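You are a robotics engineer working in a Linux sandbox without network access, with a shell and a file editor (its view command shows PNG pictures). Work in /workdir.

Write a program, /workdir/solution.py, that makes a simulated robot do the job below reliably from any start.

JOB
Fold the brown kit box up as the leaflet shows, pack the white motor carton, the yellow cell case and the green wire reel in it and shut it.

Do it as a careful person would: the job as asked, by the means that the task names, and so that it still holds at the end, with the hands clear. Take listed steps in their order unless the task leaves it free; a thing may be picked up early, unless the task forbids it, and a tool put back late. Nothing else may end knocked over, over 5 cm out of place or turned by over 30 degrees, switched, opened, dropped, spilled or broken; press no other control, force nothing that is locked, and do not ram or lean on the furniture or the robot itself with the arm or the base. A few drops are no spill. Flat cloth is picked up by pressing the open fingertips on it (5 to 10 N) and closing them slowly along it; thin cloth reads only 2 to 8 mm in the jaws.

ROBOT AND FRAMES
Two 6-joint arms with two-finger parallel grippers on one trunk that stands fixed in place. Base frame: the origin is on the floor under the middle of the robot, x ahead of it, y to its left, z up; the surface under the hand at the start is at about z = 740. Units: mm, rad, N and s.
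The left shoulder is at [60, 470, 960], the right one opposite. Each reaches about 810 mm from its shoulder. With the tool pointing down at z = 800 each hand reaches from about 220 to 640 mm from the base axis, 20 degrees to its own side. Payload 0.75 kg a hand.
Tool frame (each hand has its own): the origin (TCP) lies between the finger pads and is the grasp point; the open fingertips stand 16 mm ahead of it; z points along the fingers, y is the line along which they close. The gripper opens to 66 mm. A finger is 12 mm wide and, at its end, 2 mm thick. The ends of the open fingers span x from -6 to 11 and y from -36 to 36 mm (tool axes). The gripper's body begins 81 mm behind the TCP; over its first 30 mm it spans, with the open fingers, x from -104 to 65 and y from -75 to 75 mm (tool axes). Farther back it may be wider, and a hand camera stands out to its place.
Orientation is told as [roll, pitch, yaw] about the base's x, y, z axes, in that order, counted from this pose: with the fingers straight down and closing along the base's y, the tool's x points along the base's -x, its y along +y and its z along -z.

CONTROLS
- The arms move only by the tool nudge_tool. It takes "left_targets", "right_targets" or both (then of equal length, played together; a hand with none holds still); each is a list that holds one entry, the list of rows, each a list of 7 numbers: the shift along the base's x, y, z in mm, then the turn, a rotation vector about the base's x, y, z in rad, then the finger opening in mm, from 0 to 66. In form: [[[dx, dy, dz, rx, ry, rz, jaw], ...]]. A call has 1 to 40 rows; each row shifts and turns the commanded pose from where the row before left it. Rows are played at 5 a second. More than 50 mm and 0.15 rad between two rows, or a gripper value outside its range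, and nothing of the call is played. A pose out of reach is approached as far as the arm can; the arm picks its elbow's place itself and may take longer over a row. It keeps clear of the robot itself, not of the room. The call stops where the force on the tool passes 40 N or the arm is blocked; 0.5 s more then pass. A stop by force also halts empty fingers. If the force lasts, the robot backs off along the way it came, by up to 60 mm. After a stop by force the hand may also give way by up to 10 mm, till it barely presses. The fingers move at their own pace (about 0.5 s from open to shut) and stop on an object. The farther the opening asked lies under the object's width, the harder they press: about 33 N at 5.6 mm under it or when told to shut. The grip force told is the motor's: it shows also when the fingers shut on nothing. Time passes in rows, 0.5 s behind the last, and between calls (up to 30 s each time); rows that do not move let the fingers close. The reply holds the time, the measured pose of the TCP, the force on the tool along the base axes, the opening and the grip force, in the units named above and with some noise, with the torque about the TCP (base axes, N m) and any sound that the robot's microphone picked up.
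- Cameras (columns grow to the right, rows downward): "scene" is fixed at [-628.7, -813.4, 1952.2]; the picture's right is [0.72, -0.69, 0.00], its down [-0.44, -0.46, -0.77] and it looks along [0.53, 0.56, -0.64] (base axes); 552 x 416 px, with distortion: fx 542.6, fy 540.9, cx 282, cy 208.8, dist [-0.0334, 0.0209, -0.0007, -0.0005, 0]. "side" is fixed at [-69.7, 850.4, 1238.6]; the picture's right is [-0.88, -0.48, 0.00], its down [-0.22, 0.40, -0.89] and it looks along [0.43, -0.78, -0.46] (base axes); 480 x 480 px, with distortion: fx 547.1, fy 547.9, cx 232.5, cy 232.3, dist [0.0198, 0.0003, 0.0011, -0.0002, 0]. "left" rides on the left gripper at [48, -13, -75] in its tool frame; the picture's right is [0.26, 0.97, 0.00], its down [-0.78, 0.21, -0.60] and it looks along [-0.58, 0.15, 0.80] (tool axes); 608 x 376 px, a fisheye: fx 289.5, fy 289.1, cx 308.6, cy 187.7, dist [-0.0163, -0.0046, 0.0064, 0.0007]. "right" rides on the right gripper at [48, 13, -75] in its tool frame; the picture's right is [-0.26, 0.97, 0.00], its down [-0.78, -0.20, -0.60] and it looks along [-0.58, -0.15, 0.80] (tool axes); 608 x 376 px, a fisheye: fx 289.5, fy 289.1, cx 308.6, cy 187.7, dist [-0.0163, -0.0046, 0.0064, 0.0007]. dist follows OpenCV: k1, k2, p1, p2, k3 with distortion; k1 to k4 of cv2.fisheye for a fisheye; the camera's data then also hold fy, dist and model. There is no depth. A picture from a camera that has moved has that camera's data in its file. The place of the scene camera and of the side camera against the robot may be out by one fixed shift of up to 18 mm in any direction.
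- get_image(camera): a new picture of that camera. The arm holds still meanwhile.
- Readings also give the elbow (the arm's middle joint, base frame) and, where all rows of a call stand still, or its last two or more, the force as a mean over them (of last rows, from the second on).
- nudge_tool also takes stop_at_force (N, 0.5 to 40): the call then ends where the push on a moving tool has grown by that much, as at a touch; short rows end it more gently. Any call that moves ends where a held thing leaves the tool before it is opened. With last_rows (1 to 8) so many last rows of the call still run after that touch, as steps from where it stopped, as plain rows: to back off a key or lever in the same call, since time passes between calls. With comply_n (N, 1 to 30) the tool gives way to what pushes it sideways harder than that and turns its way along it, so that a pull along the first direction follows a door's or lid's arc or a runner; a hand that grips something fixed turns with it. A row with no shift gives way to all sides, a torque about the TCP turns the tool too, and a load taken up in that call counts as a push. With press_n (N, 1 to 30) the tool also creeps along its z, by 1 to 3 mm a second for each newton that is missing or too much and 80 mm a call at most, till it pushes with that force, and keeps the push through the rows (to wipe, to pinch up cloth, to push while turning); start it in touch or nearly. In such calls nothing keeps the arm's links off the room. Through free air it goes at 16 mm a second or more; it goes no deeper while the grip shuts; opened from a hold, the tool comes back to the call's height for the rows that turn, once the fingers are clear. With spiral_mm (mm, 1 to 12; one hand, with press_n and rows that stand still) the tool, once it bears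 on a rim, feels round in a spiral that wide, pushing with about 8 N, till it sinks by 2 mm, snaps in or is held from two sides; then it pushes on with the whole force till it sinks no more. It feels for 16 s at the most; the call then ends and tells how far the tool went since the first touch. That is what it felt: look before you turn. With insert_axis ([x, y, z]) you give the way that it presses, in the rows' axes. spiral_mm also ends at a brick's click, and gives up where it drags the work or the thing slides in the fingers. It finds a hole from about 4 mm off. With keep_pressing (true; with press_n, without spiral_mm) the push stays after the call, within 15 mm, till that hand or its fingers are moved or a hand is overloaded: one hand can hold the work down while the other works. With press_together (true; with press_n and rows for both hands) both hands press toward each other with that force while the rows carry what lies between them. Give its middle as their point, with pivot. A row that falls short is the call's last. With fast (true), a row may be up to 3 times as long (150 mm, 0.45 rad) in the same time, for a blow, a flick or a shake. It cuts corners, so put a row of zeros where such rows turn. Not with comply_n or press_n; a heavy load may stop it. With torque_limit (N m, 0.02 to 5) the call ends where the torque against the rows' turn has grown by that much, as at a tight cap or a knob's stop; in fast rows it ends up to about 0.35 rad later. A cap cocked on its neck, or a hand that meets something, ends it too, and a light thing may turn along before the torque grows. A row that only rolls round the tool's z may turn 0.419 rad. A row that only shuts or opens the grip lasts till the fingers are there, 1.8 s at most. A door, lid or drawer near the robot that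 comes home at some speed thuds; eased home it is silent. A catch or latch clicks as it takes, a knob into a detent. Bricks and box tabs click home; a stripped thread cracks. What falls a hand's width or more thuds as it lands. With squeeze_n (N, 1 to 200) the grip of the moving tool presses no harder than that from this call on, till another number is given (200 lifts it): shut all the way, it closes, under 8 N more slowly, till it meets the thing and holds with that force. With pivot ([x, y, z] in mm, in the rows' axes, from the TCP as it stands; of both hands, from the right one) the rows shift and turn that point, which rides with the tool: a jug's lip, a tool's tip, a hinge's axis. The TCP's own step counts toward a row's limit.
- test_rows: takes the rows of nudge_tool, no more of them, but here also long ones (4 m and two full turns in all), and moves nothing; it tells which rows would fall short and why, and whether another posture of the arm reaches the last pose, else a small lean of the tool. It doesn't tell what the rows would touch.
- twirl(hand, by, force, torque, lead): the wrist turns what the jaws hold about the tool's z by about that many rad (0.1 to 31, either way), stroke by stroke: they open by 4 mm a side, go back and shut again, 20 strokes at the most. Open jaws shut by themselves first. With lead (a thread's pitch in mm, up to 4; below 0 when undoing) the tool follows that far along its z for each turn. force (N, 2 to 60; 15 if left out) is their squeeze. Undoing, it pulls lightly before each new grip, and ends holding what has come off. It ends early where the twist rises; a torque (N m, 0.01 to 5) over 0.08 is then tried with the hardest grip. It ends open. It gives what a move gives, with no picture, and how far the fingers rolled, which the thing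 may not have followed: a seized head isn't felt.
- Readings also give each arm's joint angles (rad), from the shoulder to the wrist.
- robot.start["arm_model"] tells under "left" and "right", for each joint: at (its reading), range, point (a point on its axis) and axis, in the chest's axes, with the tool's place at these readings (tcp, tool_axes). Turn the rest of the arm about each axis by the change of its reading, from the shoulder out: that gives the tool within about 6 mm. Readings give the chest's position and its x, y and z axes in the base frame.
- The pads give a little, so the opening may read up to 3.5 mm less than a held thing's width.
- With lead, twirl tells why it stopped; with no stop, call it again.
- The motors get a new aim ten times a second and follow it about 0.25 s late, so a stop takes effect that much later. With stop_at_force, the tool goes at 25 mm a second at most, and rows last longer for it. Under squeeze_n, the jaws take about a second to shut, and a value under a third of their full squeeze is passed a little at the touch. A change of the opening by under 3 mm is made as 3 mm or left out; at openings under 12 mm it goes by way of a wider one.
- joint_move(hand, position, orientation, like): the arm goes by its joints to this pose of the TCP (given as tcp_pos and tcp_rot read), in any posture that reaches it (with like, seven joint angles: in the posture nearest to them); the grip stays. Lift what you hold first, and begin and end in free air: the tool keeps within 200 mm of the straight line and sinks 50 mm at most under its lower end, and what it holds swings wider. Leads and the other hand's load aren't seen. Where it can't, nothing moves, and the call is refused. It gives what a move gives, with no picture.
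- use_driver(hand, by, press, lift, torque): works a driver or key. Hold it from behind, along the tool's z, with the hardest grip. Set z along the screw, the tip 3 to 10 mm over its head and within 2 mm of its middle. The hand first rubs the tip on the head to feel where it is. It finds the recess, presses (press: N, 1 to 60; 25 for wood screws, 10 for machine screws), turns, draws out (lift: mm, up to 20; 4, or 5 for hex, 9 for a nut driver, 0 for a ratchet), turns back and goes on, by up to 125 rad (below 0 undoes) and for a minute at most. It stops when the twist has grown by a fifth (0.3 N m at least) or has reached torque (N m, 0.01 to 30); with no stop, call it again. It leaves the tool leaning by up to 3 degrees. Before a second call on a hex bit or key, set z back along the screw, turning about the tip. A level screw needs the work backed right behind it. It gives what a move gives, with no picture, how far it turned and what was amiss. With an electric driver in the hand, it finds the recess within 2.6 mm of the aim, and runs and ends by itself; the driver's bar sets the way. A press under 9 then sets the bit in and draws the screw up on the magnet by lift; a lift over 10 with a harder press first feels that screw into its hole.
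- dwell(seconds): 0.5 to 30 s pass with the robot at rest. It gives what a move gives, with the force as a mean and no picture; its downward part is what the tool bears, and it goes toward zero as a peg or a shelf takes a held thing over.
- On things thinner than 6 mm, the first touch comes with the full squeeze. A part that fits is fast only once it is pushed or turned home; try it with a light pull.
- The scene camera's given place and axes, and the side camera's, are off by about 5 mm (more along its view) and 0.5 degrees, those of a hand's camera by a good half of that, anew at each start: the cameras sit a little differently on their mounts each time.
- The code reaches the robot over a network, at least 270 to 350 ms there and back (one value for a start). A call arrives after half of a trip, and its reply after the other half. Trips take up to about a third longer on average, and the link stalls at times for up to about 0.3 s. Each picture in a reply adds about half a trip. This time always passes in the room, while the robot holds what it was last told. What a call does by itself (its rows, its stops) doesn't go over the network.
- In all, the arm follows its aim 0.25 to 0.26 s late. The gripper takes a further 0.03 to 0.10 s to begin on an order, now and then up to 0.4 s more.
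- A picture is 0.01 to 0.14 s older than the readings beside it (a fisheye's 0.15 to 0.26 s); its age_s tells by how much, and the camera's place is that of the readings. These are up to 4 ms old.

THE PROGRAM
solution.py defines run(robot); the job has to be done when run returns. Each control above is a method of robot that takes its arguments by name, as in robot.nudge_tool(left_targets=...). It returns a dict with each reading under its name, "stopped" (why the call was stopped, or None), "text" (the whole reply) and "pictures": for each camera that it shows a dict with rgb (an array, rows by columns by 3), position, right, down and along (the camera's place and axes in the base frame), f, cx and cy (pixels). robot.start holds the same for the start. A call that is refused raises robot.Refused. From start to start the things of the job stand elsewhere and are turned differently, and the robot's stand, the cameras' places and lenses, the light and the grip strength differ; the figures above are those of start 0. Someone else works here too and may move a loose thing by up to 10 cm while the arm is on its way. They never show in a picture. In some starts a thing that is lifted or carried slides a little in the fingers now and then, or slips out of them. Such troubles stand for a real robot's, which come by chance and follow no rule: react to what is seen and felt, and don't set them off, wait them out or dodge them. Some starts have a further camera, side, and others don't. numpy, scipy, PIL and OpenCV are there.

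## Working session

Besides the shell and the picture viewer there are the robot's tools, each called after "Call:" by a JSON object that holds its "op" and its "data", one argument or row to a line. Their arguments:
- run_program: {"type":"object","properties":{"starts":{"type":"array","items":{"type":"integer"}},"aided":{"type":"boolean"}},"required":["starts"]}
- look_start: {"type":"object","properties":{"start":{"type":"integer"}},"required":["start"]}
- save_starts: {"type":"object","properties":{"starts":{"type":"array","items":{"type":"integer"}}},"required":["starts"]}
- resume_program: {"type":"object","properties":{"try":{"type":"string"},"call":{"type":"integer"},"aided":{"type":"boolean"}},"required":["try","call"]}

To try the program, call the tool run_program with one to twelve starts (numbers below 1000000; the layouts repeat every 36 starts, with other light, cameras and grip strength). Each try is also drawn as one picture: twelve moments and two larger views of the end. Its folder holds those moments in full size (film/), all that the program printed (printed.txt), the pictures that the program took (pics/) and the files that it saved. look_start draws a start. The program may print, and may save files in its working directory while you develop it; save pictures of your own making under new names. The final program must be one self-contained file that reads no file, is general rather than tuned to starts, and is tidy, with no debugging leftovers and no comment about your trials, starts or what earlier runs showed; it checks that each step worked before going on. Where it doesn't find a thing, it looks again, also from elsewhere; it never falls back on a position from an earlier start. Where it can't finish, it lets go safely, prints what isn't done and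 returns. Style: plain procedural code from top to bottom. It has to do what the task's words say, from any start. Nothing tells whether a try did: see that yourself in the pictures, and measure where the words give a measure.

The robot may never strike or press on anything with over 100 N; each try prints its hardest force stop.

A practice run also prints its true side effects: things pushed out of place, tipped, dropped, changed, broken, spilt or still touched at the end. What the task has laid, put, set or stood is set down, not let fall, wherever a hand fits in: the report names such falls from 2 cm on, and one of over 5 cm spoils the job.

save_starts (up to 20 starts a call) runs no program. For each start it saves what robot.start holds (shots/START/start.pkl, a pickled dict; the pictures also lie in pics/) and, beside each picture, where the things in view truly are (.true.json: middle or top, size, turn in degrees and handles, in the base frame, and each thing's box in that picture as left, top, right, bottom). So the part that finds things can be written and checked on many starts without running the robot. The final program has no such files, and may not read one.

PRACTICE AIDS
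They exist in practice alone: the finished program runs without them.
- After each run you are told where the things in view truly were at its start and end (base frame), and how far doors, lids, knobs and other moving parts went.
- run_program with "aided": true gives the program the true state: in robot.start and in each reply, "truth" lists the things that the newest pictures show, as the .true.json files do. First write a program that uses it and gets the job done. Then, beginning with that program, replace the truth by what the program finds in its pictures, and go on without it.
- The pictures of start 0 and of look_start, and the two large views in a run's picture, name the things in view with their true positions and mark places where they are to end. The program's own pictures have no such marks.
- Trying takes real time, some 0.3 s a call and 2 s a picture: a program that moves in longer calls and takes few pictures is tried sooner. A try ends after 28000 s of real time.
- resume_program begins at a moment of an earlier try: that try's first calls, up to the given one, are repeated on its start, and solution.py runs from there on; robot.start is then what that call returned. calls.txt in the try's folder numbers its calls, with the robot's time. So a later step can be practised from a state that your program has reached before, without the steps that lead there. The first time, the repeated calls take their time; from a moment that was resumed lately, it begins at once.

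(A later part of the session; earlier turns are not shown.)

```bash
cd /workdir; ls; wc -l src/*; cat src/p1_head.py
```

```text
dev
final.py
geo.py
m.png
m2.png
pics
runs
shots
solution.py
src
start0
summ.py
  143 src/p1_head.py
  142 src/p2_move.py
  284 src/p3_see.py
   55 src/p4_find.py
  141 src/p5_look.py
  219 src/p6_fold.py
  188 src/p7_pack.py
   81 src/p8_run.py
 1253 total
"""Fold the kit box, pack the motor carton, the cell case and the wire reel in it, and shut it.

Lengths are in mm, forces in N and the box's angles in degrees. The box frame has its origin under the middle of the
box's bottom, +Y toward the lid and z up from the table. The hand cameras do all the looking.
"""
import cv2
import numpy as np
from scipy.optimize import least_squares
from scipy.spatial.transform import Rotation

TABLE = 740.0
SIDE = {'left': 1, 'right': -1}
OTHER = {'left': 'right', 'right': 'left'}
TIP = np.array([3.0, 0.0, 16.0])                        # midway between the fingertips, in the tool frame
JOINT_LOW = np.array([-3.04, -1.80, 0.05, -3.04, -1.82, -3.04])
JOINT_HIGH = np.array([3.02, 1.19, 3.07, 3.02, 2.16, 3.02])
DEAD_BAND = np.array([3, 23, 9, 1.5, 5, 3.5]) / 1000    # rad by which friction lets a joint trail its command
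SAG = np.array([0, 3.1, 1.0, 10, 6, 5]) / 1000          # rad for each N m of the arm's weight
STIFFNESS = np.array([130, 200, 600, 36, 100, 25.0])    # N m for each rad

LINK = {}       # the robot, its last reply, and whether left and right are swapped for a box that lies end for end
ARM = {}        # for each hand: its commanded pose, its aim and its calibration
BOX = {}        # the box's place (x, y, yaw) and the angle of each crease
ITEM = {}       # for each item on the table: x, y, yaw


class Trouble(Exception):
    """A step did not work."""


# ---------------------------------------------------------------- geometry and kinematics

def turn(axis, degrees):
    c, s = np.cos(np.radians(degrees)), np.sin(np.radians(degrees))
    return np.array({'x': [[1, 0, 0], [0, c, -s], [0, s, c]], 'y': [[c, 0, s], [0, 1, 0], [-s, 0, c]],
                     'z': [[c, -s, 0], [s, c, 0], [0, 0, 1]]}[axis])


def rotation(vector):
    return cv2.Rodrigues(np.asarray(vector, float))[0]


def rotvec(matrix):
    return Rotation.from_matrix(matrix).as_rotvec()


def unit(v):
    return np.asarray(v, float) / (np.linalg.norm(v, axis=-1, keepdims=True) + 1e-9)


def heading(degrees):
    return np.array([np.cos(np.radians(degrees)), np.sin(np.radians(degrees))])


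def wrapped(degrees):
    return (degrees + 180) % 360 - 180


def lean(toward, tilt, roll=0):
    """Fingers down, tilted toward a heading. At roll 0 they close across it and the camera looks along it."""
    return turn('z', toward) @ turn('y', 180 - tilt) @ turn('z', roll)


def between(keys, steps):
    """Rows that lead through the given keys, so many steps from each to the next."""
    keys = np.array(keys, float)
    times = np.linspace(0, len(keys) - 1, (len(keys) - 1) * steps + 1)[1:]
    return np.array([np.interp(times, np.arange(len(keys)), column) for column in keys.T]).T


def shoulder(hand):
    return np.array([60.0, 470.0 * SIDE[hand], 960.0])


def chain(hand, q):
    """The TCP, the tool's axes, and a point and an axis for each joint."""
    s, d = -SIDE[hand], np.degrees(q)
    base = turn('z', s * d[0])
    upper = base @ turn('y', d[1])
    fore = upper @ turn('y', d[2])
    twist = fore @ turn('z', s * d[3])
    tool = twist @ turn('y', d[4]) @ turn('z', s * d[5])
    elbow = shoulder(hand) + upper @ [60, 0, 300]
    wrist = elbow + fore @ [0, 0, 300]
    points = np.array([shoulder(hand), shoulder(hand), elbow, wrist, wrist, wrist])
    axes = np.array([s * base[:, 2], base[:, 1], base[:, 1], s * fore[:, 2], twist[:, 1], s * tool[:, 2]])
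    return wrist + 199.7 * tool[:, 2], tool, points, axes


def forward(hand, q):
    return chain(hand, q)[:2]


def inverse(hand, tcp, axes, like=None):
    """Joint angles for a pose of the TCP, or None out of reach."""
    s, upper, bend = -SIDE[hand], np.hypot(60, 300), np.arctan2(60, 300)
    wrist = tcp - 199.7 * axes[:, 2] - shoulder(hand)
    far = np.linalg.norm(wrist)
    at_shoulder = (far ** 2 + upper ** 2 - 300 ** 2) / (2 * far * upper)
    at_elbow = (far ** 2 - upper ** 2 - 300 ** 2) / (2 * upper * 300)
    if max(abs(at_shoulder), abs(at_elbow)) > 1:
        return None
    q1 = np.arctan2(wrist[1], wrist[0])
    q2 = np.arctan2(np.hypot(*wrist[:2]), wrist[2]) - np.arccos(at_shoulder) - bend
    q3 = np.arccos(at_elbow) + bend
    m = (turn('z', np.degrees(q1)) @ turn('y', np.degrees(q2 + q3))).T @ axes
    q = np.array([s * q1, q2, q3, s * np.arctan2(m[1, 2], m[0, 2]), np.arccos(np.clip(m[2, 2], -1, 1)),
                  s * np.arctan2(m[2, 1], -m[2, 0])])
    flipped = np.r_[q[:3], q[3] - np.copysign(np.pi, q[3]), -q[4], q[5] - np.copysign(np.pi, q[5])]
    return flipped if like is not None and np.abs(flipped - like).sum() < np.abs(q - like).sum() else q


def joint_torques(hand, q, force, at):
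    """Torques that a force at a point of the tool takes."""
    tcp, tool, points, axes = chain(hand, q)
    return (np.cross(tcp + tool @ at - points, force) * axes).sum(1) / 1000


def droop(hand, q):
    """How far the arm's own weight turns each joint."""
    _, tool, points, axes = chain(hand, q)
    links = (((points[1] + points[2]) / 2, 0.8, 2), ((points[2] + points[3]) / 2, 0.9, 3),
             (points[3] + 110 * tool[:, 2] - 12 * tool[:, 0], 1.1, 6))
    return SAG * sum((np.cross(middle - points, [0, 0, -9.81 * mass]) * axes).sum(1) * (np.arange(6) < bearers)
                     for middle, mass, bearers in links) / 1000


def comfortable(hand, tip, axes):
    """Whether the arm takes this pose well clear of its limits and of a straight wrist."""
    q = inverse(hand, tip - axes @ TIP, axes)
    return q is not None and q[1] < 1.15 and q[2] > 0.42 and abs(q[3]) < 1.7 and 0.3 < q[4] < 2.05 and abs(q[5]) < 2.9


def eased(hand, tip, axes):
    """The pose, leant away from the shoulder as far as the reach needs."""
    across = np.cross(unit((tip - shoulder(hand)) * [1, 1, 0]), [0, 0, 1])
    for tilt in np.radians(np.arange(45)):
        leant = rotation(across * tilt) @ axes
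        q = inverse(hand, tip - leant @ TIP, leant)
        if q is not None and q[1] < 1.13 and q[2] > 0.45:
            break
    return tip, leant
```

```bash
cd /workdir; cat src/p2_move.py; cat src/p6_fold.py
```

```text
# ---------------------------------------------------------------- moving the arms

def real(hand):
    return hand if LINK['mirror'] > 0 else OTHER[hand]


def joints(hand):
    return np.delete(np.array(LINK['reply'][real(hand) + '_joint angles'], float), 2)


def gap(hand):
    return float(np.clip(LINK['reply'][real(hand) + '_finger_gap'], 0, 66))


def tip_pose(hand, q):
    tcp, axes = forward(hand, q + ARM[hand]['calibration'][:6])
    return tcp + axes @ TIP, axes


def aim(hand):
    return tip_pose(hand, ARM[hand]['q'])


def reset_command(hand):
    """After a stop the robot commands the pose it stands in; the next free move corrects what is left."""
    q = joints(hand)
    ARM[hand].update(q=q, command=forward(hand, q - ARM[hand]['trim'] - droop(hand, q)), lost=True)


def take_over(mirror):
    """Starts afresh. With mirror -1 the program works in the room's mirror image, with the hands swapped."""
    LINK['mirror'] = mirror
    for hand in SIDE:
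        ARM[hand] = {'calibration': np.zeros(12), 'trim': np.zeros(6), 'way': np.zeros(6), 'push': np.zeros(3),
                     'jaw': 66, 'brightest': -9, 'load': None}
        reset_command(hand)


def command_row(hand, tip, axes, jaw, push=(0, 0, 0), at=TIP):
    """A row that brings the fingertips truly there and pushes so at a point of the tool, for all the arm's give."""
    arm, push = ARM[hand], np.array(push, float)
    offsets = arm['calibration'][:6]
    q = inverse(hand, tip - axes @ TIP, axes, arm['q'] + offsets)
    if q is None or (q - offsets < JOINT_LOW).any() or (q - offsets > JOINT_HIGH).any():
        raise Trouble(f'the {real(hand)} hand cannot reach the place')
    step = q - offsets - arm['q'] + 0.25 * joint_torques(hand, q, push - arm['push'], at) / STIFFNESS
    moved = np.clip(np.abs(step) / 0.0015, 0, 1)
    way = (1 - moved) * arm['way'] + moved * np.sign(step)
    arm.update(q=q - offsets, way=way, push=push, jaw=jaw, last=(tip, axes, jaw, push, at))
    if push[2] < -9:    # a firm press has to outweigh the shoulder's friction while that joint lifts
        push = push + [0, 0, 800 * min(0, way[1]) * STIFFNESS[1] * DEAD_BAND[1] / np.hypot(*(tip - shoulder(hand))[:2])]
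    lead = DEAD_BAND * way + joint_torques(hand, q, push, at) / STIFFNESS - arm['trim'] - droop(hand, arm['q'])
    (old_tcp, old_axes), (tcp, tool) = arm['command'], forward(hand, arm['q'] + lead)
    shift, spin = tcp - old_tcp, rotvec(tool @ old_axes.T)
    shift, spin = unit(shift) * min(np.linalg.norm(shift), 49), unit(spin) * min(np.linalg.norm(spin), 0.148)
    arm['command'] = old_tcp + shift, rotation(spin) @ old_axes
    m = LINK['mirror']
    return np.r_[shift * [1, m, 1], spin * [m, 1, m], jaw].tolist()


def follow(paths, **options):
    """Plays each hand's path of (tip, axes, jaw[, push[, at]]); a shorter path holds its end."""
    count = max(len(path) for path in paths.values())
    paths = {hand: (path + path[-1:] * count)[:count] for hand, path in paths.items()}
    for start in range(0, count, 40):
        kept = {hand: dict(ARM[hand]) for hand in paths}
        try:
            rows = {real(hand) + '_targets': [[command_row(hand, *pose) for pose in path[start:start + 40]]]
                    for hand, path in paths.items()}
            reply = LINK['reply'] = LINK['robot'].nudge_tool(**rows, **options)
        except (Trouble, LINK['robot'].Refused) as why:
            ARM.update(kept)
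            raise Trouble(str(why)) from None
        LINK['heard'] += reply['text']
        stop = reply['stopped'] or ('out of reach' in reply['text'] and 'a pose was out of reach')
        if stop:
            for hand in SIDE:
                reset_command(hand)
            if 'left the tool' not in stop:
                raise Trouble(stop)
            played = start + int(stop.split('row ')[1].split()[0])
            return follow({hand: paths[hand][min(played, count - 1):] if hand in paths else [ARM[hand]['last']]
                           for hand in SIDE}, **options)


def straight(start, end, jaw, twist=0.1):
    shift, spin = end[0] - start[0], rotvec(end[1] @ start[1].T)
    count = int(max(np.linalg.norm(shift) / 35, np.linalg.norm(spin) / twist)) + 1
    return [(start[0] + shift * k, rotation(spin * k) @ start[1], jaw) for k in np.arange(1, count + 1) / count]


def swing(hand, start, end, jaw):
    """A free path whose turn follows the joints, so that the wrist never wraps round."""
    first = inverse(hand, start[0] - start[1] @ TIP, start[1], ARM[hand]['q'])
    last = inverse(hand, end[0] - end[1] @ TIP, end[1])
    if first is None or last is None:
        raise Trouble(f'the {real(hand)} hand cannot reach the place')
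    poses = [forward(hand, first + (last - first) * k)[1] for k in np.linspace(0, 1, 9)]
    spin = sum(np.linalg.norm(rotvec(a @ b.T)) for a, b in zip(poses, poses[1:]))
    count = int(max(np.linalg.norm(end[0] - start[0]) / 35, spin / 0.11)) + 1
    return [(start[0] + (end[0] - start[0]) * k, forward(hand, first + (last - first) * k)[1], jaw)
            for k in np.arange(1, count + 1) / count]


def travel(goals, height=845):
    """Takes each hand up, over and down to its (tip, axes, jaw), and learns from how it comes to rest."""
    paths, before = {}, {hand: joints(hand) for hand in goals}
    for hand, (tip, axes, jaw, *_) in goals.items():
        here = aim(hand)
        above = eased(hand, np.r_[here[0][:2], max(here[0][2], height)], here[1])
        over = eased(hand, np.r_[tip[:2], max(tip[2], height)], axes)
        path = straight(here, above, ARM[hand]['jaw']) + swing(hand, above, over, jaw) + straight(over, (tip, axes), jaw)
        path = [here] + [(*eased(hand, *step[:2]), step[2]) for step in path[:-1]] + path[-1:] * 2
        paths[hand] = [step for a, b in zip(path, path[1:]) for step in straight(a, b, b[2], 0.135)]
    follow(paths)
    for hand in goals:
        arm, q = ARM[hand], joints(hand)
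        if arm.pop('lost', False):
            (tcp, axes), (wanted, wanted_axes) = forward(hand, q), forward(hand, arm['q'])
            arm['command'] = arm['command'][0] + tcp - wanted, axes @ wanted_axes.T @ arm['command'][1]
        else:
            telling = (np.abs(arm['way']) > 0.9) & (np.abs(q - before[hand]) > 0.001)
            arm['trim'] = arm['trim'] + 0.8 * np.clip(q - arm['q'], -0.008, 0.008) * telling


def lift(hand, rise=60, jaw=None):
    tip, axes = aim(hand)
    jaw = ARM[hand]['jaw'] if jaw is None else jaw
    follow({hand: [(*eased(hand, tip + [0, 0, z], axes), jaw) for z in (0, 0, 6, rise / 3 + 4, rise * 2 / 3, rise)]})


def watching(hand, spot, toward, tilt, distance, roll=0):
    """The hand's pose from which its camera sees a spot of the table in the part that the open fingers leave free."""
    axes = lean(toward, tilt, roll)
    eye = np.r_[spot[:2], TABLE] - axes @ turn('y', -14) @ [0, 0, distance]
    return (*eased(hand, eye + axes @ (TIP - [48, 0, -75]), axes), 66)


def take_picture(hand):
    return make_view(hand, LINK['robot'].get_image(camera=real(hand))['pictures'][real(hand)])


# ---------------------------------------------------------------- folding

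WORK = {'x': 408.0, 'y': 85.0, 'yaw': 180.0}    # where both hands reach every crease of the flat blank
TRAY = {'x': 450.0, 'y': 15.0, 'yaw': 90.0}     # where the tray is packed and shut, its lid toward the robot

# For each flap: the hand that bends it and its lean, a point of its crease, its outward heading, its length, and
# where the other hand holds the blank down.
FLAPS = {'side+': ('right', (-90, 34), (86.5, 16), 0, 49, (-56, -16)),
         'side-': ('left', (90, 34), (-86.5, -16), 180, 49, (56, 16)),
         'wing+': ('left', (90, 34), (82, 224), 0, 39, (-52, 252)),
         'wing-': ('right', (-90, 34), (-82, 252), 180, 39, (52, 224)),
         'flap': ('right', (180, 3), (0, 313.5), 90, 40, (0, 162)),
         'front': ('left', (180, 3), (0, -91.5), -90, 101.5, (0, 10))}


def pose(tip, axes, jaw, push=(0, 0, 0), at=TIP):
    """A pose of a path, given in the box frame."""
    return world(tip), turned(axes), jaw, turned(np.array(push, float)), at


def lies_at(goal, mm, degrees):
    return max(abs(BOX['x'] - goal['x']), abs(BOX['y'] - goal['y'])) < mm and abs(wrapped(BOX['yaw'] - goal['yaw'])) < degrees


def drag_blank(attempt):
    """Slides the blank to the work place under the shut fingertips of both hands."""
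    def finger(hand, spot, z, force=0, drag=(0, 0, 0)):
        leant = eased(hand, world([*spot, z]), turned(lean(100 * SIDE[hand], 10, 90 * SIDE[hand])))
        return (*leant, 0, force * (0.55 * np.array(drag) - [0, 0, 1]))

    def awkward(hand, spot):
        """Prefers the middle of the bottom or of the lid, over the table and within easy reach."""
        tip = world([*spot, 0])
        far = np.hypot(*(tip - shoulder(hand))[:2])
        return abs(spot[0]) + abs(spot[1] - 87 + 122 * SIDE[hand]) + 5 * max(0, 330 - tip[0]) + 3 * max(0, far - 590)

    spots = {hand: min(((x, y) for x in range(-60, 61, 15) for y in ys), key=lambda spot: awkward(hand, spot))
             for hand, ys in (('left', (-35, -65, -115)), ('right', (150, 180, 210)))}
    for hand in SIDE:
        travel({hand: finger(hand, spots[hand], 25)})
    follow({hand: [finger(hand, spots[hand], *key) for key in ((14,), (7,), (3, 3), (3, 6), (3, 6))] for hand in SIDE},
           squeeze_n=200)
    paths = {hand: [] for hand in SIDE}
    for place in poses_between(dict(BOX), WORK):
        before = {hand: world([*spots[hand], 3]) for hand in SIDE}
        BOX.update(place)
        for hand in SIDE:
            paths[hand].append(finger(hand, spots[hand], 3, 6, unit(world([*spots[hand], 3]) - before[hand])))
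    follow({hand: paths[hand] + paths[hand][-1:] * 2 + [finger(hand, spots[hand], z) for z in (3, 12, 40, 70)]
            for hand in SIDE})


def pin(hand, spot, axes, force):
    """Holds the blank down with shut fingertips."""
    travel({hand: pose([*spot, 25], axes, 0)})
    follow({hand: [pose([*spot, z], axes, 0, (0, 0, -push))
                   for z, push in ((14, 0), (7, 0), (3, 0), (3, 4), (3, 8), (3, force), (3, force))]}, squeeze_n=200)


def overbend(angle):
    """How far a crease has to be bent to come to rest at this angle."""
    return angle / 0.6 + 12


def bend_flap(name, peak):
    """One pad lifts a flap by its edge and bends it over to the peak angle, while the other hand holds the blank."""
    hand, leaning, crease, outward, length, spot = FLAPS[name]
    frame, origin = turn('z', outward), np.r_[crease, 1.5]
    rolled = frame @ turn('y', 6)
    axes, first = rolled @ frame.T @ lean(*leaning), BOX[name] if BOX[name] > 14 else 0
    corner = 5 * np.sin(np.radians(leaning[1]))

    def at(angle, clear=0, share=1, rise=0):
        """The outer pad on the flap at this angle, or clear outside it, with a share of the force that it takes."""
        (c, s), arm, apart = heading(angle), length - 8, np.interp(angle, [40, 95], [60, 18])
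        if angle < 90:
            depth = 8 if first else np.interp(angle, [35, 80], [0, 8])
            x, z = length * c + 1.5 * s, length * s - 1.5 * c - depth
            push = [-share * max((1.25 * angle + 22) / length, np.interp(angle, [25, 60], [7, 2.5])), 0, 0]
        else:
            x, z = arm * c + 1.5 * s, arm * s - 1.5 * c
            force = share * ((1.25 * angle + 22) / arm + (length > 45) * np.interp(angle, [125, 145], [0, 8]))
            push = [-force * s, 0, force * c]
        half = rolled @ [apart / 2, 0, 0]
        return pose(origin + frame @ [x + clear, 0, z + corner + rise] - half, axes, apart, frame @ push, TIP + axes.T @ half)

    pin(OTHER[hand], spot, lean(-90 * SIDE[hand], 38), 14)
    travel({hand: at(first, 8, 0, 22)})
    approach = ((8, 0, 13), (8, 0, 7), (7, 0, 2), (5, 0, -1), (3, 0, -1.5), (1.5, 0, -2), (0, 0, -2), (0, 0.4, -2),
                (0, 0.8, -2), (0, 1, -2.5), (0, 1, -3), (0, 1, -2), (0, 1, -1), (0, 1, 0))
    angles = np.r_[1:12:1.5, 12:36:3, 36:130:6, 130:peak:2]
    follow({hand: [at(first, *key) for key in approach]
            + [at(angle) for angle in np.r_[angles[(angles > first) & (angles < peak)], peak, peak]]}, squeeze_n=200)
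    LINK['robot'].dwell(seconds=2)
    BOX[name] = 0.6 * (peak - 12)
    BOX.update({ear: -38 for ear in PANELS if PANELS[ear][0] == name and 'ear' in ear})
    back = 95 if peak > 130 else 0.6 * peak
    follow({hand: [at(angle, 0, (angle - back) / (peak - back)) for angle in np.linspace(peak, back, 9)[1:]]
            + [at(back, clear, 0, rise) for clear, rise in ((6, 0), (10, 2), (11, 12), (11, 30), (11, 55))]})
    lift(OTHER[hand], 70)


def fold_ear(name, peak):
    """Pinches an ear of an upright side wall from above and turns it in."""
    sx, sy = 1 if name[-1] == '+' else -1, -1 if name.startswith('front') else 1
    hand, radius = ('left', 42) if sy < 0 else ('right', 39)
    pin(OTHER[hand], (0, 225 if sy < 0 else -165), lean(100 * sy, 10, 90 * sy), 8)

    def at(angle, jaw, z=30):
        tip = np.array([86.5 * sx, 88 * sy, 0]) + turn('z', angle * sx * sy) @ [0, sy * radius, z]
        return (*eased(hand, world(tip), turned(lean((90 + max(angle, -10)) * sx * sy, 0))), jaw)

    found, first = np.clip(BOX[name], -30, 90), np.clip(BOX[name], -10, 90)
    travel({hand: at(found, 56, 70)})
    follow({hand: [at(found, 56, z) for z in (55, 42, 30, 30)] + [at(first, jaw) for jaw in (50, 30, 0, 0, 0)]}, squeeze_n=200)
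    if not 1 < gap(hand) < 8:
        raise Trouble(f'the {name} panel is not between the fingers')
    follow({hand: [at(angle, 0) for angle in np.r_[np.linspace(first, peak, 24)[1:], peak]]})
    LINK['robot'].dwell(seconds=2)
    BOX[name] = 88
    follow({hand: [at(angle, 0) for angle in np.linspace(peak, 88, 9)[1:]] + [at(88, 24, z) for z in (30, 30, 45, 65, 90)]})
    lift(OTHER[hand])


def roll_front(attempt):
    """Raises the front wall, rolls its inner wall over the ears and presses its tabs home."""
    def at(inside, z, tilt, apart, inward=0, up=0, jaw=None):
        """The left hand's inner fingertip so far inside the front crease, the hand leaning out by tilt."""
        rolled = turn('x', tilt)
        half, axes = rolled @ [0, apart / 2, 0], rolled @ lean(180, 3)
        return pose([-45, inside - 91.5, z] - half, axes, apart if jaw is None else jaw, (0, inward, up),
                    TIP + axes.T @ half)

    def ridge(z, force=0):
        """The right hand's lower fingertip on the fold over the far tab."""
        axes = lean(225, 37, -90)
        return pose([66, -85.5, z] + 2 * np.sign(axes[2, 1]) * axes[:, 1], axes, 0, (0, 0, -force))

    pin('right', (0, 25), lean(-90, 35, -90), 14)
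    travel({'left': at(-120, 12, 31, 0)})
    follow({'left': [at(-118, 6, 31, 0), at(-114, 3, 31, 0), at(-109, 2.5, 31, 0)] + [at(*key) for key in between(
        [(-105, 2.5, 31, 0, 1, 0), (-98, 6, 33, 0, 3, 0), (-90, 22, 35, 0, 3, 0), (-79, 40, 35, 0, 2, 0),
         (-60, 55, 35, 0, 2, 0), (-38, 63, 35, 0, 1, 0)], 3)]}, squeeze_n=200)
    BOX.update(front=52, top=39, inner=79)
    follow({'left': [at(*key) for key in between(
        [(-38, 63, 35, 0, 1, 0), (-30, 67, 30, 25, 1, 0), (-22, 70, 25, 50, 1, 0), (-22, 70, 25, 50, 1, 0),
         (0, 72, 20, 50, 1, 0), (16, 68, 20, 50, 1, -1), (27, 60, 20, 50, 1, -2), (30, 52, 20, 48, 0, -3),
         (30, 44, 18, 40, 0, -4), (28, 36, 15, 34, 0, -4), (25, 29, 10, 28, 0, -3), (21, 24, 5, 22, 0, -2)], 3)]})
    LINK['heard'] = ''
    follow({'left': [at(inside, z, 0, apart, 0, -3, 0) for inside, z, apart in ((18, 21, 19), (15, 19, 16), (12, 18, 13))]
            + [at(8.4, z, 0, 10, 0, -force, 0) for z, force in ((18, 3), (18, 3), (16, 6), (15, 9), (14, 12), (13, 14))]})
    follow({'left': [at(8.4, 14, 0, 10, 0, -6, 0)] * 2})
    lift('right', 75)
    travel({'right': ridge(75)}, 815)
    follow({'right': [ridge(*key) for key in ((68,), (62,), (58,), (56, 4), (55, 8), (54, 12), (53, 16), (52, 18),
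                                              (51, 21), (51, 23), (51, 23))]})
    follow({'left': [at(8.4, z, 0, 10, jaw=14) for z in (14, 14, 14, 17, 20, 20, 20, 20)]})
    if LINK['heard'].count('click') >= 2:
        BOX.update(front=90, top=90, inner=89)
    follow({'left': [at(8.4, z, 0, 10, jaw=jaw) for z, jaw in ((20, 30), (20, 30), (20, 50), (40, 50), (65, 50), (85, 50))]})
    lift('right')


def on_lid(back, lid, along, outside=0):
    """A point so far along the lid and outside it, with the back wall and the lid at these angles."""
    c, s = heading(back + lid)
    return np.r_[0, [91.5, 1.5] + 49.1 * heading(back) + along * np.array([c, s]) + outside * np.array([s, -c])]


def tipped(point, angle):
    return turn('x', angle) @ np.add(point, [0, 93, 0]) - [0, 93, 0]


def on_front_wall(tilt, z=22, jaw=0, angle=0):
    return pose(tipped([50, -88, z], angle), turn('x', angle) @ lean(180, tilt), jaw)


def take_front_wall(tilt):
    travel({'left': on_front_wall(tilt, 75, 40)})
    follow({'left': [on_front_wall(tilt, z, jaw) for z, jaw in ((58, 40), (40, 40), (28, 40), (22, 40), (22, 20),
                                                                 (22, 0), (22, 0), (22, 0))]}, squeeze_n=200)
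    if not 5 < gap('left') < 14:
        raise Trouble('the front wall is not between the fingers')


def leave_front_wall(tilt):
    follow({'left': [on_front_wall(tilt, z, 34) for z in (22, 22, 22, 40, 60, 85)]})


def raise_lid(attempt):
    """Tips the tray by its front wall so that a finger gets under the lid, and creases back wall and lid upward."""
    def under(angle, back, lid, clear=0):
        tilt = np.interp(angle + back + lid, [30, 80], [45, 35])
        slope = max(angle + back + lid, 114 - tilt)
        edge = tipped(on_lid(back, lid, 173, 1.5), angle)
        return pose(edge + np.r_[-10, (clear + 2) * heading(slope - 90) - 18 * heading(slope)], lean(-105, tilt, 90), 0)

    take_front_wall(4)
    follow({'left': [on_front_wall(4, angle=angle) for angle in np.linspace(0, 22, 8)]})
    travel({'right': under(22, -6, -3, 35)}, 900)
    keys = between([(22, -6, -3, 35), (22, -6, -3, 0), (22, 6, 4, 0), (18, 22, 10, 0), (10, 42, 12, 0), (3, 66, 12, 0),
                    (0, 90, 14, 0), (0, 90, 30, 0), (0, 90, 47, 0)], 4)
    follow({'right': [under(*key) for key in keys], 'left': [on_front_wall(4, angle=key[0]) for key in keys]})
    BOX.update(back=38, lid=18)
    follow({'right': [under(0, *key) for key in between([(90, 47, 0), (72, 34, 0), (52, 20, 0), (44, 18, 45)], 4)]})
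    lift('right')
    leave_front_wall(4)


def turn_tray(attempt):
    take_front_wall(20)
    path = []
    for place in poses_between(dict(BOX), TRAY, 14):
        BOX.update(place)
        path.append(on_front_wall(20))
    follow({'left': path + path[-1:]})
    leave_front_wall(20)
```

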